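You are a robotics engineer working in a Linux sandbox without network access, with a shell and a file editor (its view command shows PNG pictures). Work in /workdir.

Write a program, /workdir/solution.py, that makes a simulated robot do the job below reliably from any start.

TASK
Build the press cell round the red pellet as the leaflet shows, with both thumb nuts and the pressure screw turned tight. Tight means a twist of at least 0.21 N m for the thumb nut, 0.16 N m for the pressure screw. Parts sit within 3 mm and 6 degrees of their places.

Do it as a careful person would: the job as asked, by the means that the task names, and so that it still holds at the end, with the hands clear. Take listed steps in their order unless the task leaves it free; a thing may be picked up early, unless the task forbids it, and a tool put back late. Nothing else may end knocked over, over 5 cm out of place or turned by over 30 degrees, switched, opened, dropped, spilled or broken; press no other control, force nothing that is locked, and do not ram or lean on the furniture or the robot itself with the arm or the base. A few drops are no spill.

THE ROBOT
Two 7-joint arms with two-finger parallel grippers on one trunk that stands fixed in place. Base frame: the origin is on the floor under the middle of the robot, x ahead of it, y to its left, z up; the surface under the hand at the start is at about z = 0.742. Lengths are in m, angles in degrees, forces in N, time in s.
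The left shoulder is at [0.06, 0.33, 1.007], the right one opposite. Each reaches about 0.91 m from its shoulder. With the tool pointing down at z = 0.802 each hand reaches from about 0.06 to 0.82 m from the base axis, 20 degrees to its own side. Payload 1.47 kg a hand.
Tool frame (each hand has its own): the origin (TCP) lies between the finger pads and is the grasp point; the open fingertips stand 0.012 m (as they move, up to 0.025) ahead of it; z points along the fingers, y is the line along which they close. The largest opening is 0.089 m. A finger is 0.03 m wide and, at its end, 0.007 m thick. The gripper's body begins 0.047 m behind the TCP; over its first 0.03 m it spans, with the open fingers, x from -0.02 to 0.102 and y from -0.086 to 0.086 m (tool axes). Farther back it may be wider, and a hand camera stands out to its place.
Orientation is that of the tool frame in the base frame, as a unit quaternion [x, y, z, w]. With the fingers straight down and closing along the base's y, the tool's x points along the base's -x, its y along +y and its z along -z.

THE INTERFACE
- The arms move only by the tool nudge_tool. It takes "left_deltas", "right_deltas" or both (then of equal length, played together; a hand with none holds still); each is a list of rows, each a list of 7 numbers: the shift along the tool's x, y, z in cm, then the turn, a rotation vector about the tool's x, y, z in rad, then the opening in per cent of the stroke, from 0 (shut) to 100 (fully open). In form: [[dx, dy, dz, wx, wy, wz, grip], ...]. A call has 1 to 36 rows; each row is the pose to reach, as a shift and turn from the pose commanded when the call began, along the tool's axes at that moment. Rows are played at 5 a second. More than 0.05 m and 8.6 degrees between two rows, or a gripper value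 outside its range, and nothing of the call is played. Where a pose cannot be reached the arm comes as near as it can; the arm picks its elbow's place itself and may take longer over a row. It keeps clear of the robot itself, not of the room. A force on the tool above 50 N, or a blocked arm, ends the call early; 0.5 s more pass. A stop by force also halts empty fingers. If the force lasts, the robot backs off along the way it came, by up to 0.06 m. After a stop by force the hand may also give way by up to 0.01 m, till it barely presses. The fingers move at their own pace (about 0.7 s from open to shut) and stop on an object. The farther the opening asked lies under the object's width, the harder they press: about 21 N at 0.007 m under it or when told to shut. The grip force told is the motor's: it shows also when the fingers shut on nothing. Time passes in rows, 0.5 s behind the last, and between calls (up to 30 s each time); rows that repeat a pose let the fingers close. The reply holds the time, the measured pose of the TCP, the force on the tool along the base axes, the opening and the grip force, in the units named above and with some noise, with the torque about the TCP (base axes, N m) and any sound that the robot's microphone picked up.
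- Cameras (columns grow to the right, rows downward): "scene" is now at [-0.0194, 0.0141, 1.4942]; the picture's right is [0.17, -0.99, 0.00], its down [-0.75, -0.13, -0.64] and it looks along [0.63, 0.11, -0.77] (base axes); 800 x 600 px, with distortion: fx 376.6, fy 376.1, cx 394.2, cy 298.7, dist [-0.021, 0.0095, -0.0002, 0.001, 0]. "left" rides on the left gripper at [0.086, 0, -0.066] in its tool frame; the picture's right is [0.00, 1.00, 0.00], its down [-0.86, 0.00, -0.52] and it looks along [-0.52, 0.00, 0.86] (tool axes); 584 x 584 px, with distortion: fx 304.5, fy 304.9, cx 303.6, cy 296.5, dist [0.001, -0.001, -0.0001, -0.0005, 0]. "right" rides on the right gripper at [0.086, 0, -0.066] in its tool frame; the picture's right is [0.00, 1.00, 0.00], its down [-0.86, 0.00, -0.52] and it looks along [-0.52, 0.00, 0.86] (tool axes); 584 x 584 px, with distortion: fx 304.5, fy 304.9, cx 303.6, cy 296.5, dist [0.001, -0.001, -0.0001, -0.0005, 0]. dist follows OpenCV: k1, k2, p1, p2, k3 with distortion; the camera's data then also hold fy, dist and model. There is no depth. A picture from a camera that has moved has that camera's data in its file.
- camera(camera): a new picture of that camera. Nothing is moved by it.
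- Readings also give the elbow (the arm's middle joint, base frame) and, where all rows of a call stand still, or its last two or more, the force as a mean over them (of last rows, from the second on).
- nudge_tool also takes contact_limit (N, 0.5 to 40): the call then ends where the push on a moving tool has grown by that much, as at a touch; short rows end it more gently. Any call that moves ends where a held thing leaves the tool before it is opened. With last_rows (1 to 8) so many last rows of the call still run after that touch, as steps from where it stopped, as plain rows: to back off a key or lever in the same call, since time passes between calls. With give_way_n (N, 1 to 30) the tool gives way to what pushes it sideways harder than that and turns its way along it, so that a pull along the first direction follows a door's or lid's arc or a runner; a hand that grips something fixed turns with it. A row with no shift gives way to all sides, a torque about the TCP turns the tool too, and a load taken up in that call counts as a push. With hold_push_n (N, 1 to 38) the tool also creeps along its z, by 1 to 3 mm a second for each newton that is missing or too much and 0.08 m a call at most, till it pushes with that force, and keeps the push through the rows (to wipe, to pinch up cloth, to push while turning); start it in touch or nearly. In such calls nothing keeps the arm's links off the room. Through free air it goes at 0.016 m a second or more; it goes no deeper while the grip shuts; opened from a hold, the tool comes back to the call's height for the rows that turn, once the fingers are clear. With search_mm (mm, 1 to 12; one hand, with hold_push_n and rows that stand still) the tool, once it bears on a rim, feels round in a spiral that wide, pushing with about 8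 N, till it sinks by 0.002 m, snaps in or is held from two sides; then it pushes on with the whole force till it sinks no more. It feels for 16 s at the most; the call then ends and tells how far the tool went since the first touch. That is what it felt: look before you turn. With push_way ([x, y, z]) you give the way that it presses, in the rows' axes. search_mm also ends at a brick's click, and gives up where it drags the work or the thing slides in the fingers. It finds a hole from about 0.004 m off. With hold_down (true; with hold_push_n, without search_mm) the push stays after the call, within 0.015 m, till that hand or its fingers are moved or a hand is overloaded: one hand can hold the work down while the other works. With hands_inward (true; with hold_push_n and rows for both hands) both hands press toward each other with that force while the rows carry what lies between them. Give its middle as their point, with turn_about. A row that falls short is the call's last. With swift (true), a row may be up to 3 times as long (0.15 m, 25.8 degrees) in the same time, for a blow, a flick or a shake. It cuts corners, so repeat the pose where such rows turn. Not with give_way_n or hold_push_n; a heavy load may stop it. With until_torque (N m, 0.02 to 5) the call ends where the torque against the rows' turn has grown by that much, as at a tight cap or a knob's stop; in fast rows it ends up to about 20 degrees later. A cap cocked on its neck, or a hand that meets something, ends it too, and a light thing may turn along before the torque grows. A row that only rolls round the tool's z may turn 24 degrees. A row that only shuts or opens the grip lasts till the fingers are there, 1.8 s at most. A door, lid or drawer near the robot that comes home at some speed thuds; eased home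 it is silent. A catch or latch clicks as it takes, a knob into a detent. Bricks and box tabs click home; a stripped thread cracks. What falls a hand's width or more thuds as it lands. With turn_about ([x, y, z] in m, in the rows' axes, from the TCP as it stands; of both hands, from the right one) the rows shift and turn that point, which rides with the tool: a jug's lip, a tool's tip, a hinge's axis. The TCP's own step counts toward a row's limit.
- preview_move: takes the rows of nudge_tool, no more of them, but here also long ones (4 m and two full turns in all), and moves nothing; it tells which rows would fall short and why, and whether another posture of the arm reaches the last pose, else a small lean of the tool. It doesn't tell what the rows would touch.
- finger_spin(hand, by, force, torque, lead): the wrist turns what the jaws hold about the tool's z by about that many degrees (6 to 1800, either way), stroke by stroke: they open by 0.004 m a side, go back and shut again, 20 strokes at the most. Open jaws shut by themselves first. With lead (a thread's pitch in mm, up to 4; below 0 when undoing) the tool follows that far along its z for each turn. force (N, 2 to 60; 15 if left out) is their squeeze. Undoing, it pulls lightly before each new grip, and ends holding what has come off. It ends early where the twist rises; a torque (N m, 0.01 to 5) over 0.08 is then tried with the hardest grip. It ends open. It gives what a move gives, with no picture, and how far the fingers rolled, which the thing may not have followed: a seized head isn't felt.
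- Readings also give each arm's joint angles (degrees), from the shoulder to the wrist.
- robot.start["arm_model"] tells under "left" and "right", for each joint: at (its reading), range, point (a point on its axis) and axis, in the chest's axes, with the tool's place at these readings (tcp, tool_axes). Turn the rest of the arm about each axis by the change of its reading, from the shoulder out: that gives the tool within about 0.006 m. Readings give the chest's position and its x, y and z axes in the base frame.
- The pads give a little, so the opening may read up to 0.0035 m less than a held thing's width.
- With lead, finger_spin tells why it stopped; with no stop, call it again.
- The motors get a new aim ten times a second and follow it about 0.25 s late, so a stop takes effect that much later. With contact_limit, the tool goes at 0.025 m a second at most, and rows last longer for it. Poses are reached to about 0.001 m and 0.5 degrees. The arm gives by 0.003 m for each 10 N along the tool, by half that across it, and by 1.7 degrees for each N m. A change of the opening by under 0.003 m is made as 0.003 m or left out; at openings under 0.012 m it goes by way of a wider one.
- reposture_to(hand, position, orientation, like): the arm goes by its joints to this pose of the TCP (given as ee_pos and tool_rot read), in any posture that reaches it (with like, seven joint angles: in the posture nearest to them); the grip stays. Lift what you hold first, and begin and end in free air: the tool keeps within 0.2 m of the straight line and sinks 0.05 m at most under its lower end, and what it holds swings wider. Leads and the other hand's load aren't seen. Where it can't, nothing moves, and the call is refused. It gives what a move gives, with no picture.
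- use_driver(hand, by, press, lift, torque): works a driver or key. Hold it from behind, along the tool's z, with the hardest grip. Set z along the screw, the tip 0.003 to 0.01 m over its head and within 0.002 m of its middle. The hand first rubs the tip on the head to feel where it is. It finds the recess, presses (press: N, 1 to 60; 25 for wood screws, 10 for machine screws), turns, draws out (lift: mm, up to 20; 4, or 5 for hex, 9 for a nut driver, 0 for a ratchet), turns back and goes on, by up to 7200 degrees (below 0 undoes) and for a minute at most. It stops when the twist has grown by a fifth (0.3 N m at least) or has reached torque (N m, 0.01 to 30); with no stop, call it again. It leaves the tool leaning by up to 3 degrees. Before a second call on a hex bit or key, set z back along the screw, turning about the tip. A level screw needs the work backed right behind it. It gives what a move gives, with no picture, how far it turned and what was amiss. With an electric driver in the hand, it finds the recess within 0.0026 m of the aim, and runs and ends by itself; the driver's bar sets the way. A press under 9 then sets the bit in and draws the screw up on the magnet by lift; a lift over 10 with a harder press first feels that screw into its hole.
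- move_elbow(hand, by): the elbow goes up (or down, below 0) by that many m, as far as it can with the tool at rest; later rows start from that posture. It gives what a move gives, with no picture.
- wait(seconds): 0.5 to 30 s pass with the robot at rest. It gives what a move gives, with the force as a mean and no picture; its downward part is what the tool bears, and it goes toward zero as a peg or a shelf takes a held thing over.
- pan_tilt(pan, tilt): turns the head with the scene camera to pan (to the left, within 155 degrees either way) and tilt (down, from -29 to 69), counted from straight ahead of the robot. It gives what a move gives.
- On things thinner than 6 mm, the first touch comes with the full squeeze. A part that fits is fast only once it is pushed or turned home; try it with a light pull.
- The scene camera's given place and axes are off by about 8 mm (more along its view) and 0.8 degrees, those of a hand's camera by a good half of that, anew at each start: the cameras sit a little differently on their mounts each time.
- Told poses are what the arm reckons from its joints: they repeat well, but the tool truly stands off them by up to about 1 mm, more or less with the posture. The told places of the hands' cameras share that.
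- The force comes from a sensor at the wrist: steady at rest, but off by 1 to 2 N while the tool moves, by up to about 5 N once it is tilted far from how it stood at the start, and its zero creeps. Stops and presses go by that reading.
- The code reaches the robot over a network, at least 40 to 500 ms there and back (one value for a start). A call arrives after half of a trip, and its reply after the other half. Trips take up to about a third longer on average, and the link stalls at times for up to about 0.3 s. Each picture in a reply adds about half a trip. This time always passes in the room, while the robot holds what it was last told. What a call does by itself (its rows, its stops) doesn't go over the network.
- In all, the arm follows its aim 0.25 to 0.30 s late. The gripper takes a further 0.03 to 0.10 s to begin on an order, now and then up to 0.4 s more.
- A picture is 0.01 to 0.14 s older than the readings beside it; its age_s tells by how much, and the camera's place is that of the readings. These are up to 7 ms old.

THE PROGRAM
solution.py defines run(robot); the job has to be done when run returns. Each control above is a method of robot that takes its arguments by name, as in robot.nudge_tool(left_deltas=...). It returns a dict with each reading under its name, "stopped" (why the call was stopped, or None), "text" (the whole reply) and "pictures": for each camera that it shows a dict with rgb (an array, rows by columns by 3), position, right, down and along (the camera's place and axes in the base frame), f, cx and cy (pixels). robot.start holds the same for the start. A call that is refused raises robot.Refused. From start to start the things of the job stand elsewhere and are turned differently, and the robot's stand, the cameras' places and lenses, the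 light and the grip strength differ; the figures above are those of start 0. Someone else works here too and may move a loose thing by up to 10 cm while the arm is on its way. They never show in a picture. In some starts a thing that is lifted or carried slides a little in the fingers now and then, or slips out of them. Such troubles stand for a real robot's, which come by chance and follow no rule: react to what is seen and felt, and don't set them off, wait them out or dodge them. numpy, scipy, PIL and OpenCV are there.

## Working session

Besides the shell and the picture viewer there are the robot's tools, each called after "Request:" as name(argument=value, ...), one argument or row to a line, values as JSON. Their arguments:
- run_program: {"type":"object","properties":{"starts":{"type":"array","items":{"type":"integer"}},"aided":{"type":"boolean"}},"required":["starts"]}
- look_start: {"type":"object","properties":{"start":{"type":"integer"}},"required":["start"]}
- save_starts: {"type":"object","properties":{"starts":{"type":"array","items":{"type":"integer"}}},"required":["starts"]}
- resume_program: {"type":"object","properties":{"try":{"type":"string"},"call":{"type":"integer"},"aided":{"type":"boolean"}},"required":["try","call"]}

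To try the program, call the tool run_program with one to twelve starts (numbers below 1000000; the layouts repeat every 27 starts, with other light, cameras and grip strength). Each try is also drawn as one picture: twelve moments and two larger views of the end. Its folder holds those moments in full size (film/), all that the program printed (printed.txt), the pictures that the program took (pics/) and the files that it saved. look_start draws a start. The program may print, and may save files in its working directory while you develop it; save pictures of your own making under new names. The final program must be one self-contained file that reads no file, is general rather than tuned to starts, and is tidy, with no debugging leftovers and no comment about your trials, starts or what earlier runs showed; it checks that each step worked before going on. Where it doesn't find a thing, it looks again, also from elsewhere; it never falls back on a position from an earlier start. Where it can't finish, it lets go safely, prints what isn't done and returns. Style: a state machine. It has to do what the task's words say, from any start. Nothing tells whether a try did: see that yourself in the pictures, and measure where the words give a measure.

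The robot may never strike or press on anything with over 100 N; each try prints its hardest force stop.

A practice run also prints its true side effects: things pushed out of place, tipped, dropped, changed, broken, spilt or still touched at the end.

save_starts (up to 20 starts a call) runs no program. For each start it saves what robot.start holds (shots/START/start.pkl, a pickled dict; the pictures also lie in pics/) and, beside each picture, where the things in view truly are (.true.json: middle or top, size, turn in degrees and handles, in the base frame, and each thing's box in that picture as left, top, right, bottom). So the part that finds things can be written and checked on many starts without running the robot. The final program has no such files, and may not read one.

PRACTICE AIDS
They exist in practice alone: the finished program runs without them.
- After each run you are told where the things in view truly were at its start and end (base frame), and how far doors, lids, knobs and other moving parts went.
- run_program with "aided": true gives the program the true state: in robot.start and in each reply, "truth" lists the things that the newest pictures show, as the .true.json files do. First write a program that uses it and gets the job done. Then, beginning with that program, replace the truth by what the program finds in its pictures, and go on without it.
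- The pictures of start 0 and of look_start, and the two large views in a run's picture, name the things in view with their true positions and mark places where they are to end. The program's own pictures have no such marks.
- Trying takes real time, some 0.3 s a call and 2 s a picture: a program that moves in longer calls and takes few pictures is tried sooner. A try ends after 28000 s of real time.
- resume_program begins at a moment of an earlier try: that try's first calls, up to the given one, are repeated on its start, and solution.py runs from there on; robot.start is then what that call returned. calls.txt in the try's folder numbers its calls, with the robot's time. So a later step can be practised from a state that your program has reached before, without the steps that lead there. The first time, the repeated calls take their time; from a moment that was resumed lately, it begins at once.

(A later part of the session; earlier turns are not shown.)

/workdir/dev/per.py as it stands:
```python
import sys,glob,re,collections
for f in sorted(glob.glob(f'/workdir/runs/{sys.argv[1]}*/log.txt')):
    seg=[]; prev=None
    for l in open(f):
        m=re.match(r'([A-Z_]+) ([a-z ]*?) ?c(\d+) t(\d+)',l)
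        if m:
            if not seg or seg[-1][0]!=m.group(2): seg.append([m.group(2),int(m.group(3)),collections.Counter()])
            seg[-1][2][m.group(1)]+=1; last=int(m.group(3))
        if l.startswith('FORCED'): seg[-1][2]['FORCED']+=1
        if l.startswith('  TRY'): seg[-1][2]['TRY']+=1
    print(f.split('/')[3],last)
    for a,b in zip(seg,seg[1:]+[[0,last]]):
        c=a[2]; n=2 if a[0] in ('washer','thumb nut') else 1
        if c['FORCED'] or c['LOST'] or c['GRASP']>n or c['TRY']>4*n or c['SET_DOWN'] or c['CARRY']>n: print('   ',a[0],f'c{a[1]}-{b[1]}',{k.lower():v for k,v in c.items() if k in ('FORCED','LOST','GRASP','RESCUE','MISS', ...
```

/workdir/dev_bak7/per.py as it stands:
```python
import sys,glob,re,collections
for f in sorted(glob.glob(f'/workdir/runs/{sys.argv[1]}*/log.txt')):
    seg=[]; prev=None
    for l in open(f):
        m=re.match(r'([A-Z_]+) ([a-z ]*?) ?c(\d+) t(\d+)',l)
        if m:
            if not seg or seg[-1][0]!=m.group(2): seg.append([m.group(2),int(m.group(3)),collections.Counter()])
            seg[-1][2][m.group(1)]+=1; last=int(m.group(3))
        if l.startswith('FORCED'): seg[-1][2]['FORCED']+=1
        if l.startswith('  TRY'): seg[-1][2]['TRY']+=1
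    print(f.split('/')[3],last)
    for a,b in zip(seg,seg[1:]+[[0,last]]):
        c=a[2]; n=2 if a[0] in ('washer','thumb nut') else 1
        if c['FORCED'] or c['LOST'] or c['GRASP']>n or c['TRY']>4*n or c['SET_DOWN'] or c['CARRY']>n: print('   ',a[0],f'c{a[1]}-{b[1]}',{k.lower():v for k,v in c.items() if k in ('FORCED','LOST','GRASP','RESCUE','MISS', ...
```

Request:
run_program(
  starts=[208,1098,1038,1068,1028,1185,1087,1063,1104,1186,1027,1112],
)

```text
start 208: the program ran to its end; ended at 1292 s after 595 calls; force stops 0; side effects: none; picture: runs/053_start208/film.png
truly, at the start (base frame, m): press cell frame middle [0.618, 0.108, 0.809], turned -16.0 degrees; white insulator middle [0.578, 0.297, 0.753], turned -86.0 degrees; steel anvil middle [0.636, 0.363, 0.759], turned -86.0 degrees; beige sleeve middle [0.582, 0.235, 0.763], turned -86.0 degrees; blue jacket middle [0.698, 0.367, 0.758], turned -86.0 degrees; red pellet middle [0.64, 0.301, 0.751], turned -86.0 degrees; brass plunger middle [0.706, 0.243, 0.761], turned -86.0 degrees; black insulator middle [0.574, 0.358, 0.753], turned -86.0 degrees; blue bridge middle [0.696, -0.179, 0.755], turned -95.0 degrees; thick washer middle [0.64, -0.112, 0.755], turned -95.0 degrees; thick washer middle [0.634, -0.174, 0.755], turned -95.0 degrees; thumb nut middle [0.582, -0.107, 0.753], turned 85.0 degrees; thumb nut middle [0.577, -0.168, 0.753], turned 85.0 degrees; pressure screw middle [0.629, -0.235, 0.771], turned 85.0 degrees; white clamp tray middle [0.636, -0.174, 0.753], turned -95.0 degrees; grey piston tray middle [0.64, 0.301, 0.75], turned -86.0 degrees
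truly, at the end (base frame, m): press cell frame middle [0.486, 0.052, 0.809], turned 36.0 degrees; white insulator middle [0.486, 0.052, 0.761], turned -101.0 degrees; beige sleeve middle [0.486, 0.052, 0.792], turned -89.0 degrees; blue jacket middle [0.485, 0.052, 0.791], turned -103.0 degrees; black insulator middle [0.486, 0.053, 0.832], turned -123.0 degrees; blue bridge middle [0.487, 0.052, 0.857], turned -144.0 degrees; thumb nut middle [0.43, 0.011, 0.871], turned -167.0 degrees; thumb nut middle [0.543, 0.093, 0.871], turned 112.0 degrees; pressure screw middle [0.487, 0.052, 0.865], turned 120.0 degrees; grey piston tray middle [0.64, 0.301, 0.75], turned -86.0 degrees; towel middle [0.575, 0.632, 0.759], its own corners [[0.536, 0.56, 0.743], [0.499, 0.655, 0.743], [0.546, 0.778, 0.743], [0.709, 0.601, 0.743]], 34% lying open; blue lab t-shirt middle [0.486, -0.721, 0.781], its own corners (two of the hem, then the upper outer ends) [[0.622, -0.765, 0.742], [0.485, -0.739, 0.741], [0.572, -0.644, 0.743], [0.555, -0.8, 0.741]], the middle of its top edge [0.346, -0.712, 0.749], 13% lying open; white clamp tray middle [0.636, -0.174, 0.753], turned -95.0 degrees

start 1098: the program ran to its end; ended at 1469 s after 549 calls; force stops 0; side effects: none; picture: runs/053_start1098/film.png
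truly, at the start (base frame, m): press cell frame middle [0.615, 0.156, 0.809], turned 33.0 degrees; white insulator middle [0.57, 0.369, 0.753], turned -88.0 degrees; steel anvil middle [0.63, 0.433, 0.759], turned -88.0 degrees; beige sleeve middle [0.572, 0.307, 0.763], turned -88.0 degrees; blue jacket middle [0.692, 0.435, 0.758], turned -88.0 degrees; red pellet middle [0.632, 0.371, 0.751], turned -88.0 degrees; brass plunger middle [0.696, 0.311, 0.761], turned -88.0 degrees; black insulator middle [0.568, 0.431, 0.753], turned -88.0 degrees; blue bridge middle [0.705, -0.12, 0.755], turned -90.0 degrees; thick washer middle [0.643, -0.058, 0.755], turned -90.0 degrees; thick washer middle [0.643, -0.12, 0.755], turned -90.0 degrees; thumb nut middle [0.585, -0.058, 0.753], turned 90.0 degrees; thumb nut middle [0.585, -0.12, 0.753], turned 90.0 degrees; pressure screw middle [0.643, -0.182, 0.771], turned 90.0 degrees; grey piston tray middle [0.632, 0.371, 0.75], turned -88.0 degrees; white clamp tray middle [0.645, -0.12, 0.753], turned -90.0 degrees
truly, at the end (base frame, m): press cell frame middle [0.478, 0.066, 0.809], turned 49.0 degrees; white insulator middle [0.478, 0.065, 0.761], turned -173.0 degrees; beige sleeve middle [0.478, 0.065, 0.792], turned -172.0 degrees; blue jacket middle [0.478, 0.065, 0.791], turned 180.0 degrees; black insulator middle [0.478, 0.066, 0.832], turned -132.0 degrees; blue bridge middle [0.478, 0.066, 0.857], turned -131.0 degrees; thick washer middle [0.433, 0.012, 0.862], turned -151.0 degrees; thumb nut middle [0.432, 0.012, 0.871], turned 131.0 degrees; thumb nut middle [0.523, 0.119, 0.871], turned 43.0 degrees; pressure screw middle [0.478, 0.066, 0.865], turned 122.0 degrees; grey piston tray middle [0.632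, 0.371, 0.75], turned -88.0 degrees; blue lab t-shirt middle [0.485, -0.671, 0.781], its own corners (two of the hem, then the upper outer ends) [[0.621, -0.715, 0.742], [0.485, -0.689, 0.741], [0.571, -0.594, 0.743], [0.555, -0.75, 0.741]], the middle of its top edge [0.345, -0.662, 0.749], 13% lying open; towel middle [0.575, 0.682, 0.759], its own corners [[0.536, 0.609, 0.743], [0.499, 0.705, 0.743], [0.546, 0.828, 0.743], [0.709, 0.651, 0.743]], 34% lying open; white clamp tray middle [0.645, -0.12, 0.753], turned -90.0 degrees

start 1038: the program ran to its end; ended at 1291 s after 528 calls; force stops 0; side effects: none; picture: runs/053_start1038/film.png
truly, at the start (base frame, m): press cell frame middle [0.619, 0.014, 0.809], turned 1.0 degrees; white insulator middle [0.583, 0.265, 0.753], turned -91.0 degrees; steel anvil middle [0.645, 0.326, 0.759], turned -91.0 degrees; beige sleeve middle [0.582, 0.203, 0.763], turned -91.0 degrees; blue jacket middle [0.707, 0.326, 0.758], turned -91.0 degrees; red pellet middle [0.645, 0.264, 0.751], turned -91.0 degrees; brass plunger middle [0.706, 0.202, 0.761], turned -91.0 degrees; black insulator middle [0.583, 0.327, 0.753], turned -91.0 degrees; blue bridge middle [0.711, -0.214, 0.755], turned -89.0 degrees; thick washer middle [0.648, -0.153, 0.755], turned -89.0 degrees; thick washer middle [0.649, -0.215, 0.755], turned -89.0 degrees; thumb nut middle [0.59, -0.155, 0.753], turned 91.0 degrees; thumb nut middle [0.591, -0.217, 0.753], turned 91.0 degrees; pressure screw middle [0.65, -0.277, 0.771], turned 91.0 degrees; towel middle [0.575, 0.582, 0.759], its own corners [[0.536, 0.51, 0.743], [0.499, 0.605, 0.743], [0.546, 0.728, 0.743], [0.709, 0.551, 0.743]], 34% lying open; white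 clamp tray middle [0.651, -0.215, 0.753], turned -89.0 degrees
truly, at the end (base frame, m): press cell frame middle [0.5, 0.009, 0.809], turned 4.0 degrees; white insulator middle [0.5, 0.008, 0.761], turned -130.0 degrees; beige sleeve middle [0.499, 0.008, 0.792], turned -120.0 degrees; blue jacket middle [0.5, 0.008, 0.791], turned -133.0 degrees; black insulator middle [0.5, 0.008, 0.832], turned -132.0 degrees; blue bridge middle [0.5, 0.009, 0.857], turned 4.0 degrees; thumb nut middle [0.43, 0.004, 0.871], turned 112.0 degrees; thumb nut middle [0.569, 0.013, 0.871], turned 37.0 degrees; pressure screw middle [0.5, 0.009, 0.865], turned 132.0 degrees; towel middle [0.575, 0.582, 0.759], its own corners [[0.536, 0.51, 0.743], [0.499, 0.605, 0.743], [0.546, 0.728, 0.743], [0.709, 0.551, 0.743]], 34% lying open; grey piston tray middle [0.645, 0.264, 0.75], turned -91.0 degrees; white clamp tray middle [0.651, -0.215, 0.753], turned -89.0 degrees; blue lab t-shirt middle [0.486, -0.771, 0.781], its own corners (two of the hem, then the upper outer ends) [[0.622, -0.815, 0.742], [0.485, -0.789, 0.741], [0.572, -0.694, 0.743], [0.555, -0.85, 0.741]], the middle of its top edge [0.346, -0.762, 0.749], 13% lying open

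start 1068: the program ran to its end; ended at 1396 s after 553 calls; force stops 0; side effects: none; picture: runs/053_start1068/film.png
truly, at the start (base frame, m): press cell frame middle [0.615, 0.164, 0.809], turned 176.0 degrees; white insulator middle [0.583, 0.405, 0.753], turned -90.0 degrees; steel anvil middle [0.645, 0.467, 0.759], turned -90.0 degrees; beige sleeve middle [0.583, 0.343, 0.763], turned -90.0 degrees; blue jacket middle [0.707, 0.467, 0.758], turned -90.0 degrees; red pellet middle [0.645, 0.405, 0.751], turned -90.0 degrees; brass plunger middle [0.707, 0.343, 0.761], turned -90.0 degrees; black insulator middle [0.583, 0.467, 0.753], turned -90.0 degrees; blue bridge middle [0.697, -0.069, 0.755], turned -93.0 degrees; thick washer middle [0.638, -0.004, 0.755], turned -93.0 degrees; thick washer middle [0.635, -0.065, 0.755], turned -93.0 degrees; thumb nut middle [0.58, 0.0, 0.753], turned 87.0 degrees; thumb nut middle [0.577, -0.062, 0.753], turned 87.0 degrees; pressure screw middle [0.632, -0.127, 0.771], turned 87.0 degrees; grey piston tray middle [0.645, 0.405, 0.75], turned -90.0 degrees; white clamp tray middle [0.637, -0.066, 0.753], turned -93.0 degrees
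truly, at the end (base frame, m): press cell frame middle [0.474, 0.068, 0.809], turned -129.0 degrees; white insulator middle [0.474, 0.068, 0.761], turned -89.0 degrees; beige sleeve middle [0.474, 0.068, 0.792], turned -87.0 degrees; blue jacket middle [0.473, 0.069, 0.791], turned -98.0 degrees; black insulator middle [0.474, 0.069, 0.832], turned 148.0 degrees; blue bridge middle [0.473, 0.068, 0.857], turned -129.0 degrees; thick washer middle [0.517, 0.124, 0.862], turned -142.0 degrees; thick washer middle [0.43, 0.014, 0.862], turned -85.0 degrees; thumb nut middle [0.517, 0.123, 0.871], turned 111.0 degrees; thumb nut middle [0.43, 0.014, 0.871], turned 42.0 degrees; pressure screw middle [0.473, 0.068, 0.865], turned 117.0 degrees; blue lab t-shirt middle [0.485, -0.621, 0.781], its own corners (two of the hem, then the upper outer ends) [[0.621, -0.665, 0.742], [0.485, -0.639, 0.741], [0.571, -0.544, 0.743], [0.555, -0.7, 0.741]], the middle of its top edge [0.345, -0.612, 0.749], 13% lying open; grey piston tray middle [0.645, 0.405, 0.75], turned -90.0 degrees; towel middle [0.575, 0.732, 0.759], its own corners [[0.536, 0.659, 0.743], [0.499, 0.755, 0.743], [0.546, 0.878, 0.743], [0.709, 0.701, 0.743]], 34% lying open

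start 1028: the program ran to its end; ended at 1163 s after 522 calls; force stops 0; side effects: none; picture: runs/053_start1028/film.png
truly, at the start (base frame, m): press cell frame middle [0.563, 0.029, 0.809], turned -2.0 degrees; white insulator middle [0.584, 0.31, 0.753], turned -85.0 degrees; steel anvil middle [0.64, 0.377, 0.759], turned -85.0 degrees; beige sleeve middle [0.589, 0.248, 0.763], turned -85.0 degrees; blue jacket middle [0.702, 0.383, 0.758], turned -85.0 degrees; red pellet middle [0.645, 0.316, 0.751], turned -85.0 degrees; brass plunger middle [0.713, 0.259, 0.761], turned -85.0 degrees; black insulator middle [0.578, 0.372, 0.753], turned -85.0 degrees; blue bridge middle [0.695, -0.16, 0.755], turned -91.0 degrees; thick washer middle [0.634, -0.097, 0.755], turned -91.0 degrees; thick washer middle [0.633, -0.159, 0.755], turned -91.0 degrees; thumb nut middle [0.576, -0.096, 0.753], turned 89.0 degrees; thumb nut middle [0.575, -0.158, 0.753], turned 89.0 degrees; pressure screw middle [0.632, -0.221, 0.771], turned 89.0 degrees; grey piston tray middle [0.645, 0.316, 0.75], turned -85.0 degrees; white clamp tray middle [0.635, -0.159, 0.753], turned -91.0 degrees
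truly, at the end (base frame, m): press cell frame middle [0.498, 0.015, 0.809], turned 9.0 degrees; white insulator middle [0.498, 0.015, 0.761], turned -127.0 degrees; beige sleeve middle [0.498, 0.016, 0.792], turned -115.0 degrees; blue jacket middle [0.498, 0.016, 0.791], turned -129.0 degrees; black insulator middle [0.498, 0.016, 0.832], turned -125.0 degrees; blue bridge middle [0.498, 0.015, 0.857], turned 10.0 degrees; thick washer middle [0.566, 0.026, 0.862], turned -96.0 degrees; thumb nut middle [0.567, 0.026, 0.871], turned -71.0 degrees; thumb nut middle [0.429, 0.004, 0.871], turned 45.0 degrees; pressure screw middle [0.498, 0.015, 0.865], turned 119.0 degrees; grey piston tray middle [0.645, 0.316, 0.75], turned -85.0 degrees; towel middle [0.575, 0.632, 0.759], its own corners [[0.536, 0.559, 0.743], [0.499, 0.655, 0.743], [0.546, 0.778, 0.743], [0.709, 0.601, 0.743]], 34% lying open; blue lab t-shirt middle [0.485, -0.721, 0.781], its own corners (two of the hem, then the upper outer ends) [[0.621, -0.765, 0.742], [0.485, -0.739, 0.741], [0.571, -0.644, 0.743], [0.555, -0.8, 0.741]], the middle of its top edge [0.345, -0.712, 0.749], 13% lying open; white clamp tray middle [0.634, -0.159, 0.753], turned -91.0 degrees

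start 1185: the program ran to its end; ended at 1379 s after 547 calls; force stops 0; side effects: none; picture: runs/053_start1185/film.png
truly, at the start (base frame, m): press cell frame middle [0.581, 0.004, 0.809], turned -100.0 degrees; white insulator middle [0.585, 0.27, 0.753], turned -96.0 degrees; steel anvil middle [0.653, 0.325, 0.759], turned -96.0 degrees; beige sleeve middle [0.578, 0.208, 0.763], turned -96.0 degrees; blue jacket middle [0.715, 0.318, 0.758], turned -96.0 degrees; red pellet middle [0.646, 0.263, 0.751], turned -96.0 degrees; brass plunger middle [0.701, 0.195, 0.761], turned -96.0 degrees; black insulator middle [0.592, 0.331, 0.753], turned -96.0 degrees; blue bridge middle [0.697, -0.213, 0.755], turned -88.0 degrees; thick washer middle [0.633, -0.153, 0.755], turned -88.0 degrees; thick washer middle [0.635, -0.215, 0.755], turned -88.0 degrees; thumb nut middle [0.575, -0.155, 0.753], turned 92.0 degrees; thumb nut middle [0.577, -0.217, 0.753], turned 92.0 degrees; pressure screw middle [0.638, -0.277, 0.771], turned 92.0 degrees; white clamp tray middle [0.637, -0.215, 0.753], turned -88.0 degrees; towel middle [0.575, 0.582, 0.759], its own corners [[0.536, 0.51, 0.743], [0.499, 0.605, 0.743], [0.546, 0.728, 0.743], [0.709, 0.551, 0.743]], 34% lying open
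truly, at the end (base frame, m): press cell frame middle [0.49, 0.013, 0.809], turned -166.0 degrees; white insulator middle [0.49, 0.012, 0.761], turned -123.0 degrees; beige sleeve middle [0.491, 0.013, 0.792], turned -118.0 degrees; blue jacket middle [0.491, 0.013, 0.791], turned -128.0 degrees; black insulator middle [0.491, 0.014, 0.832], turned -134.0 degrees; blue bridge middle [0.49, 0.012, 0.857], turned -166.0 degrees; thumb nut middle [0.422, -0.004, 0.871], turned 112.0 degrees; thumb nut middle [0.558, 0.03, 0.871], turned 38.0 degrees; pressure screw middle [0.49, 0.012, 0.865], turned 131.0 degrees; towel middle [0.575, 0.582, 0.759], its own corners [[0.536, 0.51, 0.743], [0.499, 0.605, 0.743], [0.546, 0.728, 0.743], [0.709, 0.551, 0.743]], 34% lying open; grey piston tray middle [0.646, 0.263, 0.75], turned -96.0 degrees; white clamp tray middle [0.637, -0.215, 0.753], turned -88.0 degrees; blue lab t-shirt middle [0.486, -0.771, 0.781], its own corners (two of the hem, then the upper outer ends) [[0.622, -0.815, 0.742], [0.485, -0.789, 0.741], [0.572, -0.694, 0.743], [0.555, -0.85, 0.741]], the middle of its top edge [0.346, -0.762, 0.749], 13% lying open

start 1087: the program ran to its end; ended at 1185 s after 514 calls; force stops 0; side effects: none; picture: runs/053_start1087/film.png
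truly, at the start (base frame, m): press cell frame middle [0.632, 0.047, 0.809], turned -31.0 degrees; white insulator middle [0.583, 0.255, 0.753], turned -90.0 degrees; steel anvil middle [0.645, 0.317, 0.759], turned -90.0 degrees; beige sleeve middle [0.583, 0.193, 0.763], turned -90.0 degrees; blue jacket middle [0.707, 0.317, 0.758], turned -90.0 degrees; red pellet middle [0.645, 0.255, 0.751], turned -90.0 degrees; brass plunger middle [0.707, 0.193, 0.761], turned -90.0 degrees; black insulator middle [0.583, 0.317, 0.753], turned -90.0 degrees; blue bridge middle [0.704, -0.243, 0.755], turned -98.0 degrees; thick washer middle [0.651, -0.173, 0.755], turned -98.0 degrees; thick washer middle [0.642, -0.234, 0.755], turned -98.0 degrees; thumb nut middle [0.593, -0.165, 0.753], turned 82.0 degrees; thumb nut middle [0.585, -0.226, 0.753], turned 82.0 degrees; pressure screw middle [0.634, -0.296, 0.771], turned 82.0 degrees; grey piston tray middle [0.645, 0.255, 0.75], turned -90.0 degrees; white clamp tray middle [0.644, -0.234, 0.753], turned -98.0 degrees
truly, at the end (base frame, m): press cell frame middle [0.494, 0.028, 0.809], turned 17.0 degrees; white insulator middle [0.494, 0.028, 0.761], turned -117.0 degrees; beige sleeve middle [0.494, 0.028, 0.792], turned -105.0 degrees; blue jacket middle [0.493, 0.028, 0.791], turned -119.0 degrees; black insulator middle [0.493, 0.027, 0.832], turned -114.0 degrees; blue bridge middle [0.494, 0.028, 0.857], turned -163.0 degrees; thick washer middle [0.561, 0.049, 0.862], turned -88.0 degrees; thumb nut middle [0.427, 0.007, 0.871], turned 40.0 degrees; thumb nut middle [0.561, 0.049, 0.871], turned 108.0 degrees; pressure screw middle [0.494, 0.028, 0.865], turned 120.0 degrees; towel middle [0.575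, 0.582, 0.759], its own corners [[0.536, 0.51, 0.743], [0.499, 0.605, 0.743], [0.546, 0.728, 0.743], [0.709, 0.551, 0.743]], 34% lying open; grey piston tray middle [0.645, 0.255, 0.75], turned -90.0 degrees; white clamp tray middle [0.644, -0.234, 0.753], turned -98.0 degrees; blue lab t-shirt middle [0.486, -0.771, 0.781], its own corners (two of the hem, then the upper outer ends) [[0.622, -0.815, 0.742], [0.485, -0.789, 0.741], [0.572, -0.694, 0.743], [0.555, -0.85, 0.741]], the middle of its top edge [0.346, -0.762, 0.749], 13% lying open

start 1063: the program ran to its end; ended at 1369 s after 610 calls; force stops 0; side effects: none; picture: runs/053_start1063/film.png
truly, at the start (base frame, m): press cell frame middle [0.651, -0.026, 0.809], turned 62.0 degrees; white insulator middle [0.57, 0.213, 0.753], turned -88.0 degrees; steel anvil middle [0.629, 0.277, 0.759], turned -88.0 degrees; beige sleeve middle [0.572, 0.151, 0.763], turned -88.0 degrees; blue jacket middle [0.691, 0.28, 0.758], turned -88.0 degrees; red pellet middle [0.632, 0.215, 0.751], turned -88.0 degrees; brass plunger middle [0.696, 0.156, 0.761], turned -88.0 degrees; black insulator middle [0.567, 0.275, 0.753], turned -88.0 degrees; blue bridge middle [0.71, -0.271, 0.755], turned -88.0 degrees; thick washer middle [0.646, -0.211, 0.755], turned -88.0 degrees; thick washer middle [0.648, -0.273, 0.755], turned -88.0 degrees; thumb nut middle [0.588, -0.214, 0.753], turned 92.0 degrees; thumb nut middle [0.59, -0.276, 0.753], turned 92.0 degrees; pressure screw middle [0.65, -0.335, 0.771], turned 92.0 degrees; towel middle [0.575, 0.532, 0.759], its own corners [[0.536, 0.46, 0.743], [0.499, 0.555, 0.743], [0.546, 0.678, 0.743], [0.709, 0.501, 0.743]], 34% lying open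; white clamp tray middle [0.65, -0.273, 0.753], turned -88.0 degrees
truly, at the end (base frame, m): press cell frame middle [0.493, -0.02, 0.809], turned -13.0 degrees; white insulator middle [0.493, -0.02, 0.761], turned -149.0 degrees; beige sleeve middle [0.493, -0.02, 0.792], turned 177.0 degrees; blue jacket middle [0.493, -0.021, 0.791], turned -146.0 degrees; black insulator middle [0.494, -0.02, 0.832], turned -139.0 degrees; blue bridge middle [0.493, -0.02, 0.857], turned -13.0 degrees; thick washer middle [0.425, -0.005, 0.862], turned -112.0 degrees; thumb nut middle [0.561, -0.035, 0.871], turned 32.0 degrees; thumb nut middle [0.425, -0.005, 0.871], turned 110.0 degrees; pressure screw middle [0.493, -0.02, 0.865], turned 147.0 degrees; towel middle [0.575, 0.532, 0.759], its own corners [[0.536, 0.46, 0.743], [0.499, 0.555, 0.743], [0.546, 0.678, 0.743], [0.709, 0.501, 0.743]], 34% lying open; white clamp tray middle [0.65, -0.273, 0.753], turned -88.0 degrees; grey piston tray middle [0.632, 0.215, 0.75], turned -88.0 degrees; blue lab t-shirt middle [0.486, -0.821, 0.781], its own corners (two of the hem, then the upper outer ends) [[0.622, -0.865, 0.742], [0.485, -0.839, 0.741], [0.572, -0.744, 0.743], [0.555, -0.9, 0.741]], the middle of its top edge [0.346, -0.812, 0.749], 13% lying open

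start 1104: the program ran to its end; ended at 1265 s after 517 calls; force stops 0; side effects: none; picture: runs/053_start1104/film.png
truly, at the start (base frame, m): press cell frame middle [0.581, 0.004, 0.809], turned -100.0 degrees; white insulator middle [0.585, 0.27, 0.753], turned -96.0 degrees; steel anvil middle [0.653, 0.325, 0.759], turned -96.0 degrees; beige sleeve middle [0.578, 0.208, 0.763], turned -96.0 degrees; blue jacket middle [0.715, 0.318, 0.758], turned -96.0 degrees; red pellet middle [0.646, 0.263, 0.751], turned -96.0 degrees; brass plunger middle [0.701, 0.195, 0.761], turned -96.0 degrees; black insulator middle [0.592, 0.331, 0.753], turned -96.0 degrees; blue bridge middle [0.697, -0.213, 0.755], turned -88.0 degrees; thick washer middle [0.633, -0.153, 0.755], turned -88.0 degrees; thick washer middle [0.635, -0.215, 0.755], turned -88.0 degrees; thumb nut middle [0.575, -0.155, 0.753], turned 92.0 degrees; thumb nut middle [0.577, -0.217, 0.753], turned 92.0 degrees; pressure screw middle [0.638, -0.277, 0.771], turned 92.0 degrees; towel middle [0.575, 0.582, 0.759], its own corners [[0.536, 0.51, 0.743], [0.499, 0.605, 0.743], [0.546, 0.728, 0.743], [0.709, 0.551, 0.743]], 34% lying open; white clamp tray middle [0.637, -0.215, 0.753], turned -88.0 degrees
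truly, at the end (base frame, m): press cell frame middle [0.489, 0.014, 0.809], turned -166.0 degrees; white insulator middle [0.489, 0.014, 0.761], turned -123.0 degrees; beige sleeve middle [0.489, 0.014, 0.792], turned -119.0 degrees; blue jacket middle [0.49, 0.014, 0.791], turned -128.0 degrees; black insulator middle [0.489, 0.013, 0.832], turned -133.0 degrees; blue bridge middle [0.489, 0.014, 0.857], turned -166.0 degrees; thumb nut middle [0.421, -0.003, 0.871], turned 111.0 degrees; thumb nut middle [0.557, 0.031, 0.871], turned 38.0 degrees; pressure screw middle [0.489, 0.014, 0.865], turned 134.0 degrees; towel middle [0.575, 0.582, 0.759], its own corners [[0.536, 0.51, 0.743], [0.499, 0.605, 0.743], [0.546, 0.728, 0.743], [0.709, 0.551, 0.743]], 34% lying open; grey piston tray middle [0.646, 0.263, 0.75], turned -96.0 degrees; white clamp tray middle [0.637, -0.215, 0.753], turned -88.0 degrees; blue lab t-shirt middle [0.486, -0.771, 0.781], its own corners (two of the hem, then the upper outer ends) [[0.622, -0.815, 0.742], [0.485, -0.789, 0.741], [0.572, -0.694, 0.743], [0.555, -0.85, 0.741]], the middle of its top edge [0.346, -0.762, 0.749], 13% lying open

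start 1186: the program ran to its end; ended at 1463 s after 621 calls; force stops 0; side effects: none; picture: runs/053_start1186/film.png
truly, at the start (base frame, m): press cell frame middle [0.579, 0.118, 0.809], turned -78.0 degrees; white insulator middle [0.59, 0.355, 0.753], turned -92.0 degrees; steel anvil middle [0.655, 0.415, 0.759], turned -92.0 degrees; beige sleeve middle [0.588, 0.294, 0.763], turned -92.0 degrees; blue jacket middle [0.717, 0.413, 0.758], turned -92.0 degrees; red pellet middle [0.652, 0.353, 0.751], turned -92.0 degrees; brass plunger middle [0.712, 0.289, 0.761], turned -92.0 degrees; black insulator middle [0.593, 0.417, 0.753], turned -92.0 degrees; blue bridge middle [0.713, -0.127, 0.755], turned -91.0 degrees; thick washer middle [0.653, -0.064, 0.755], turned -91.0 degrees; thick washer middle [0.651, -0.126, 0.755], turned -91.0 degrees; thumb nut middle [0.595, -0.062, 0.753], turned 89.0 degrees; thumb nut middle [0.593, -0.124, 0.753], turned 89.0 degrees; pressure screw middle [0.65, -0.188, 0.771], turned 89.0 degrees; white clamp tray middle [0.653, -0.126, 0.753], turned -91.0 degrees; towel middle [0.575, 0.682, 0.759], its own corners [[0.536, 0.61, 0.743], [0.499, 0.705, 0.743], [0.546, 0.828, 0.743], [0.709, 0.651, 0.743]], 34% lying open
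truly, at the end (base frame, m): press cell frame middle [0.489, 0.048, 0.809], turned 32.0 degrees; white insulator middle [0.489, 0.049, 0.761], turned -107.0 degrees; beige sleeve middle [0.489, 0.049, 0.792], turned -105.0 degrees; blue jacket middle [0.489, 0.049, 0.791], turned -114.0 degrees; black insulator middle [0.489, 0.048, 0.832], turned -135.0 degrees; blue bridge middle [0.489, 0.048, 0.857], turned -148.0 degrees; thick washer middle [0.43, 0.012, 0.862], turned -109.0 degrees; thumb nut middle [0.429, 0.011, 0.871], turned 112.0 degrees; thumb nut middle [0.548, 0.085, 0.871], turned 138.0 degrees; pressure screw middle [0.489, 0.048, 0.865], turned 118.0 degrees; blue lab t-shirt middle [0.486, -0.671, 0.781], its own corners (two of the hem, then the upper outer ends) [[0.622, -0.715, 0.742], [0.485, -0.689, 0.741], [0.572, -0.594, 0.743], [0.555, -0.75, 0.741]], the middle of its top edge [0.346, -0.662, 0.749], 13% lying open; grey piston tray middle [0.652, 0.354, 0.75], turned -92.0 degrees; towel middle [0.575, 0.682, 0.759], its own corners [[0.536, 0.61, 0.743], [0.499, 0.705, 0.743], [0.546, 0.828, 0.743], [0.709, 0.651, 0.743]], 34% lying open; white clamp tray middle [0.653, -0.126, 0.753], turned -91.0 degrees

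start 1027: the program ran to its end; ended at 1380 s after 523 calls; force stops 0; side effects: none; picture: runs/053_start1027/film.png
truly, at the start (base frame, m): press cell frame middle [0.624, 0.031, 0.809], turned -149.0 degrees; white insulator middle [0.576, 0.32, 0.753], turned -92.0 degrees; steel anvil middle [0.64, 0.38, 0.759], turned -92.0 degrees; beige sleeve middle [0.574, 0.258, 0.763], turned -92.0 degrees; blue jacket middle [0.702, 0.378, 0.758], turned -92.0 degrees; red pellet middle [0.638, 0.318, 0.751], turned -92.0 degrees; brass plunger middle [0.698, 0.254, 0.761], turned -92.0 degrees; black insulator middle [0.578, 0.382, 0.753], turned -92.0 degrees; blue bridge middle [0.705, -0.17, 0.755], turned -90.0 degrees; thick washer middle [0.643, -0.108, 0.755], turned -90.0 degrees; thick washer middle [0.643, -0.17, 0.755], turned -90.0 degrees; thumb nut middle [0.585, -0.108, 0.753], turned 90.0 degrees; thumb nut middle [0.585, -0.17, 0.753], turned 90.0 degrees; pressure screw middle [0.643, -0.232, 0.771], turned 90.0 degrees; white clamp tray middle [0.645, -0.17, 0.753], turned -90.0 degrees; grey piston tray middle [0.638, 0.318, 0.75], turned -92.0 degrees
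truly, at the end (base frame, m): press cell frame middle [0.5, 0.011, 0.809], turned -171.0 degrees; white insulator middle [0.499, 0.011, 0.761], turned -140.0 degrees; beige sleeve middle [0.499, 0.011, 0.792], turned -125.0 degrees; blue jacket middle [0.5, 0.011, 0.791], turned -135.0 degrees; black insulator middle [0.5, 0.011, 0.832], turned -137.0 degrees; blue bridge middle [0.499, 0.011, 0.857], turned 8.0 degrees; thick washer middle [0.568, 0.022, 0.862], turned 50.0 degrees; thumb nut middle [0.43, 0.0, 0.871], turned 125.0 degrees; thumb nut middle [0.569, 0.021, 0.871], turned 34.0 degrees; pressure screw middle [0.499, 0.011, 0.865], turned 126.0 degrees; grey piston tray middle [0.638, 0.318, 0.75], turned -92.0 degrees; towel middle [0.575, 0.632, 0.759], its own corners [[0.536, 0.56, 0.743], [0.499, 0.655, 0.743], [0.546, 0.778, 0.743], [0.709, 0.601, 0.743]], 34% lying open; blue lab t-shirt middle [0.486, -0.721, 0.781], its own corners (two of the hem, then the upper outer ends) [[0.622, -0.765, 0.742], [0.485, -0.739, 0.741], [0.572, -0.644, 0.743], [0.555, -0.8, 0.741]], the middle of its top edge [0.346, -0.712, 0.749], 13% lying open; white clamp tray middle [0.645, -0.17, 0.753], turned -90.0 degrees

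start 1112: the program ran to its end; ended at 1226 s after 517 calls; force stops 0; side effects: none; picture: runs/053_start1112/film.png
truly, at the start (base frame, m): press cell frame middle [0.648, 0.108, 0.809], turned 66.0 degrees; white insulator middle [0.566, 0.349, 0.753], turned -91.0 degrees; steel anvil middle [0.629, 0.41, 0.759], turned -91.0 degrees; beige sleeve middle [0.565, 0.287, 0.763], turned -91.0 degrees; blue jacket middle [0.691, 0.409, 0.758], turned -91.0 degrees; red pellet middle [0.628, 0.348, 0.751], turned -91.0 degrees; brass plunger middle [0.689, 0.285, 0.761], turned -91.0 degrees; black insulator middle [0.567, 0.411, 0.753], turned -91.0 degrees; blue bridge middle [0.702, -0.131, 0.755], turned -91.0 degrees; thick washer middle [0.641, -0.067, 0.755], turned -91.0 degrees; thick washer middle [0.64, -0.129, 0.755], turned -91.0 degrees; thumb nut middle [0.583, -0.066, 0.753], turned 89.0 degrees; thumb nut middle [0.582, -0.128, 0.753], turned 89.0 degrees; pressure screw middle [0.638, -0.191, 0.771], turned 89.0 degrees; white clamp tray middle [0.642, -0.129, 0.753], turned -91.0 degrees; towel middle [0.575, 0.682, 0.759], its own corners [[0.536, 0.609, 0.743], [0.499, 0.705, 0.743], [0.546, 0.828, 0.743], [0.709, 0.651, 0.743]], 34% lying open
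truly, at the end (base frame, m): press cell frame middle [0.489, 0.048, 0.809], turned 33.0 degrees; white insulator middle [0.489, 0.049, 0.761], turned -106.0 degrees; beige sleeve middle [0.489, 0.049, 0.792], turned -103.0 degrees; blue jacket middle [0.489, 0.049, 0.791], turned -112.0 degrees; black insulator middle [0.489, 0.049, 0.832], turned -134.0 degrees; blue bridge middle [0.488, 0.048, 0.857], turned -147.0 degrees; thick washer middle [0.548, 0.086, 0.862], turned 37.0 degrees; thumb nut middle [0.43, 0.01, 0.871], turned 105.0 degrees; thumb nut middle [0.548, 0.086, 0.871], turned 46.0 degrees; pressure screw middle [0.488, 0.048, 0.865], turned 118.0 degrees; grey piston tray middle [0.628, 0.348, 0.75], turned -91.0 degrees; blue lab t-shirt middle [0.485, -0.671, 0.781], its own corners (two of the hem, then the upper outer ends) [[0.621, -0.715, 0.742], [0.485, -0.689, 0.741], [0.571, -0.594, 0.743], [0.555, -0.75, 0.741]], the middle of its top edge [0.345, -0.662, 0.749], 13% lying open; towel middle [0.575, 0.682, 0.759], its own corners [[0.536, 0.609, 0.743], [0.499, 0.705, 0.743], [0.546, 0.828, 0.743], [0.709, 0.651, 0.743]], 34% lying open; white clamp tray middle [0.642, -0.129, 0.753], turned -91.0 degrees
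```

```bash
cd /workdir && python3 dev/summ.py 053 | cut -c1-260; python3 dev/per.py 053 | cut -c1-260; cat dev/story.py | head -20
```

```text
== 053_start1027 grip 28.0 twist [(13, 0.27), (10, 0.27), (4, 0.26)]
  h: insul 12.0 | anvil 20.5 | sleev 33.0 | jacke 36.8 | pelle 63.0 | plung 57.4 | insul 82.4 | bridg 105.3 | washe 122.0,122.9 | nut 130.8,129.1 | screw 103.6
     HOLD blue bridge 81 was [-0.   0.  26.7] moved [-0.  -0.   4.3] lean -0.1->-0.6 score 0.78 true
   END 523 calls 130 pics t 1380.0 cpu 23
== 053_start1028 grip 24.9 twist [(5, 0.35), (9, 0.32), (6, 0.3)]
  h: insul 11.6 | anvil 20.6 | sleev 46.1,32.7 | jacke 36.7 | pelle 63.0 | plung 57.4 | insul 82.4 | bridg 105.6 | washe 123.3,122.5 | nut 129.2,129.2 | screw 103.4
   END 522 calls 131 pics t 1162.6 cpu 24
== 053_start1038 grip 24.9 twist [(8, 0.29), (10, 0.31), (6, 0.27)]
  h: insul 11.8 | anvil 20.6 | sleev 32.5 | jacke 36.7 | pelle 62.7 | plung 57.6 | insul 82.5 | bridg 105.9 | washe 123.1,123.6,123.6 | nut 128.8,129.4 | screw 103.4
     HOLD red pellet 53 was [ 0.1 -0.  29. ] moved [0.1 0.  1.3] lean -0.1->-0.1 score 0.42 true
   END 528 calls 130 pics t 1291.1 cpu 23
== 053_start1063 grip 27.9 twist [(6, 0.27), (11, 0.32), (4, 0.27)]
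  h: insul 11.7 | anvil 20.7 | sleev 45.7,32.4 | jacke 36.7 | pelle 61.5 | plung 57.4 | insul 82.2 | bridg 5x 132.2..106.1 | washe 4x 132.4..123.3 | nut 7x 131.6..129.0 | screw 103.3
  rep beige sleeve {'FIND_PART': 2, 'EXAMINE': 2, 'GRASP': 2}
     HOLD red pellet 61 was [-0.2 -0.  29.2] moved [ 0.1 -0.   1.7] lean -0.0->-0.0 score 0.47 true
     HOLD blue bridge 86 was [ 0.2 -0.  26.7] moved [0.1 0.  4.5] lean 0.2->-0.1 score 0.87 true
   END 610 calls 146 pics t 1369.2 cpu 80
== 053_start1068 grip 27.8 twist [(8, 0.38), (10, 0.31), (6, 0.3)]
  h: insul 11.8 | anvil 21.0 | sleev 32.7 | jacke 36.8 | pelle 62.8 | plung 57.8 | insul 82.1 | bridg 105.9 | washe 123.1,122.1 | nut 4x 129.2..129.4 | screw 103.4
  rep red pellet {'FIND_PART': 2, 'EXAMINE': 2, 'GRASP': 2}
  rep washer {'FIND_PART': 3, 'EXAMINE': 3}
   END 553 calls 138 pics t 1396.1 cpu 67
== 053_start1087 grip 27.4 twist [(7, 0.29), (12, 0.39), (4, 0.29)]
  h: insul 11.9 | anvil 21.4 | sleev 32.8 | jacke 36.5 | pelle 62.5 | plung 57.8 | insul 82.3 | bridg 106.2 | washe 121.9,122.1 | nut 129.0,129.3 | screw 103.8
     HOLD black insulator 74 was [-0.2  0.  30. ] moved [0.1 0.  5.1] lean -0.1->-0.1 score 0.87 true
   END 514 calls 130 pics t 1185.3 cpu 23
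== 053_start1098 grip 25.7 twist [(11, 0.35), (11, 0.3), (6, 0.28)]
  h: insul 12.2 | anvil 21.1 | sleev 32.7 | jacke 37.1 | pelle 62.1 | plung 57.5 | insul 82.2 | bridg 130.4,133.0,105.9 | washe 123.4,123.3 | nut 129.1,129.6 | screw 103.4
  rep thumb nut {'FIND_PART': 3, 'EXAMINE': 3, 'GRASP': 3}
     HOLD white insulator 17 was [-0.3  0.  29.6] moved [0.2 0.  1.4] lean 0.0->0.0 score 0.76 true
     HOLD blue jacket 44 was [-0.5 -0.  31. ] moved [0.1 0.  1.3] lean 0.3->0.3 score 0.68 true
     HOLD red pellet 53 was [ 0.2 -0.  29.1] moved [0.1 0.  1.7] lean -0.1->-0.1 score 0.50 true
   END 549 calls 135 pics t 1469.0 cpu 45
== 053_start1104 grip 27.6 twist [(9, 0.33), (12, 0.37), (6, 0.24)]
  h: insul 14.7,11.8 | anvil 20.7 | sleev 32.8 | jacke 36.3 | pelle 63.8 | plung 57.5 | insul 82.3 | bridg 105.7 | washe 122.0,121.5 | nut 129.2,129.4 | screw 103.6
   END 517 calls 131 pics t 1264.9 cpu 23
== 053_start1112 grip 27.9 twist [(9, 0.32), (9, 0.33), (4, 0.28)]
  h: insul 11.9 | anvil 20.6 | sleev 32.5 | jacke 36.8 | pelle 63.2 | plung 57.7 | insul 82.0 | bridg 105.8 | washe 122.7,122.3 | nut 129.3,129.1 | screw 103.1
     HOLD black insulator 72 was [-0.3  0.  29.4] moved [ 0.  -0.   5.3] lean 0.3->0.3 score 0.84 true
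   END 517 calls 130 pics t 1225.6 cpu 23
== 053_start1185 grip 27.9 twist [(7, 0.31), (9, 0.28), (5, 0.3)]
  h: insul 11.7 | anvil 20.7 | sleev 4x 46.3..32.7 | jacke 36.7 | pelle 63.1 | plung 57.8 | insul 82.3 | bridg 133.3,105.8 | washe 122.6,122.3 | nut 4x 131.9..129.3 | screw 103.5
   END 547 calls 136 pics t 1378.5 cpu 24
== 053_start1186 grip 23.8 twist [(40, 0.32), (52, 0.29), (5, 0.31)]
  h: insul 4x 14.8..11.8 | anvil 20.7 | sleev 45.9,45.6,32.8 | jacke 36.9 | pelle 63.8 | plung 56.8 | insul 86.1,82.2 | bridg 105.6 | washe 121.8,122.2 | nut 129.2,130.3 | screw 103.7
   END 621 calls 136 pics t 1463.0 cpu 24
== 053_start208 grip 27.9 twist [(6, 0.29), (10, 0.29), (6, 0.31)]
  h: insul 11.7 | anvil 21.0 | sleev 32.4 | jacke 36.9 | pelle 63.7 | plung 57.4 | insul 82.4 | bridg 12x 133.7..106.5 | washe 122.3,121.9 | nut 128.9,129.6 | screw 103.5
  rep blue bridge {'CARRY': 2, 'SEAT': 2}
  rep thumb nut {'FIND_PART': 3, 'EXAMINE': 3, 'GRASP': 3}
   END 595 calls 147 pics t 1292.4 cpu 47
053_start1027 522
053_start1028 520
053_start1038 527
053_start1063 609
    beige sleeve c116-174 {'grasp': 2, 'miss': 1, 'seat': 1, 'try': 2}
    blue bridge c312-369 {'grasp': 1, 'seat': 1, 'try': 5}
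053_start1068 551
    red pellet c176-227 {'grasp': 2, 'miss': 1, 'seat': 1, 'try': 1}
053_start1087 513
053_start1098 548
    thumb nut c384-502 {'grasp': 3, 'miss': 1, 'seat': 2, 'try': 2}
053_start1104 516
053_start1112 515
053_start1185 546
053_start1186 620
053_start208 594
    blue bridge c280-381 {'grasp': 1, 'seat': 2, 'try': 12}
    thumb nut c443-552 {'grasp': 3, 'miss': 1, 'seat': 2, 'try': 2}
import sys,re
# story.py run kindword : one line per grasp attempt after the first drop
on=False; out=[]
for l in open(f'/workdir/runs/{sys.argv[1]}/log.txt'):
    w=sys.argv[2]
    if (l.startswith('FORCED') or l.startswith('LOST')) and w in l:
        on=True
        if l.startswith('FORCED'): out.append('\nDROP '+' '.join(l.split()[-2:]))
    if not on: continue
    m=re.match(r'  LOOSE .*%s.* \[(\d+), \d+\] \[(.*?)\].*score ([-0-9.]+) true (.*)'%w,l)
    if m:
        c=[round(float(x)) for x in m.group(2).split()]; t=eval(m.group(4))
        s=f'\n  p{m.group(1)} {c[0]},{c[1]} s{m.group(3)} '+(f'(t{t[1]} d{round(((t[0][0]-c[0])**2+(t[0][1]-c[1])**2)**.5)})' if t else '')
        if not out[-1].startswith(' T') : out.append(s)
    m=re.match(r'  TUMBLED .*%s.*tilt (\d+)'%w,l)
    if m and m.group(1)!='0': out.append(' T'+m.group(1))
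    m=re.match(r'  ROOM .*%s\D* ([-0-9.]+) slide (.*)'%w,l)
    if m: out.append(f' room{float(m.group(1)):.0f}'+(f' sl{float(m.group(2)):.0f}' if abs(float(m.group(2)))>2 else ''))
    m=re.match(r'(RESCUE|MISS|DISMISS|SET_DOWN|LIFT|SEAT|INSPECT|GIVE_UP) .*%s'%w,l)
    if m: out.append(' '+m.group(1).lower())
```

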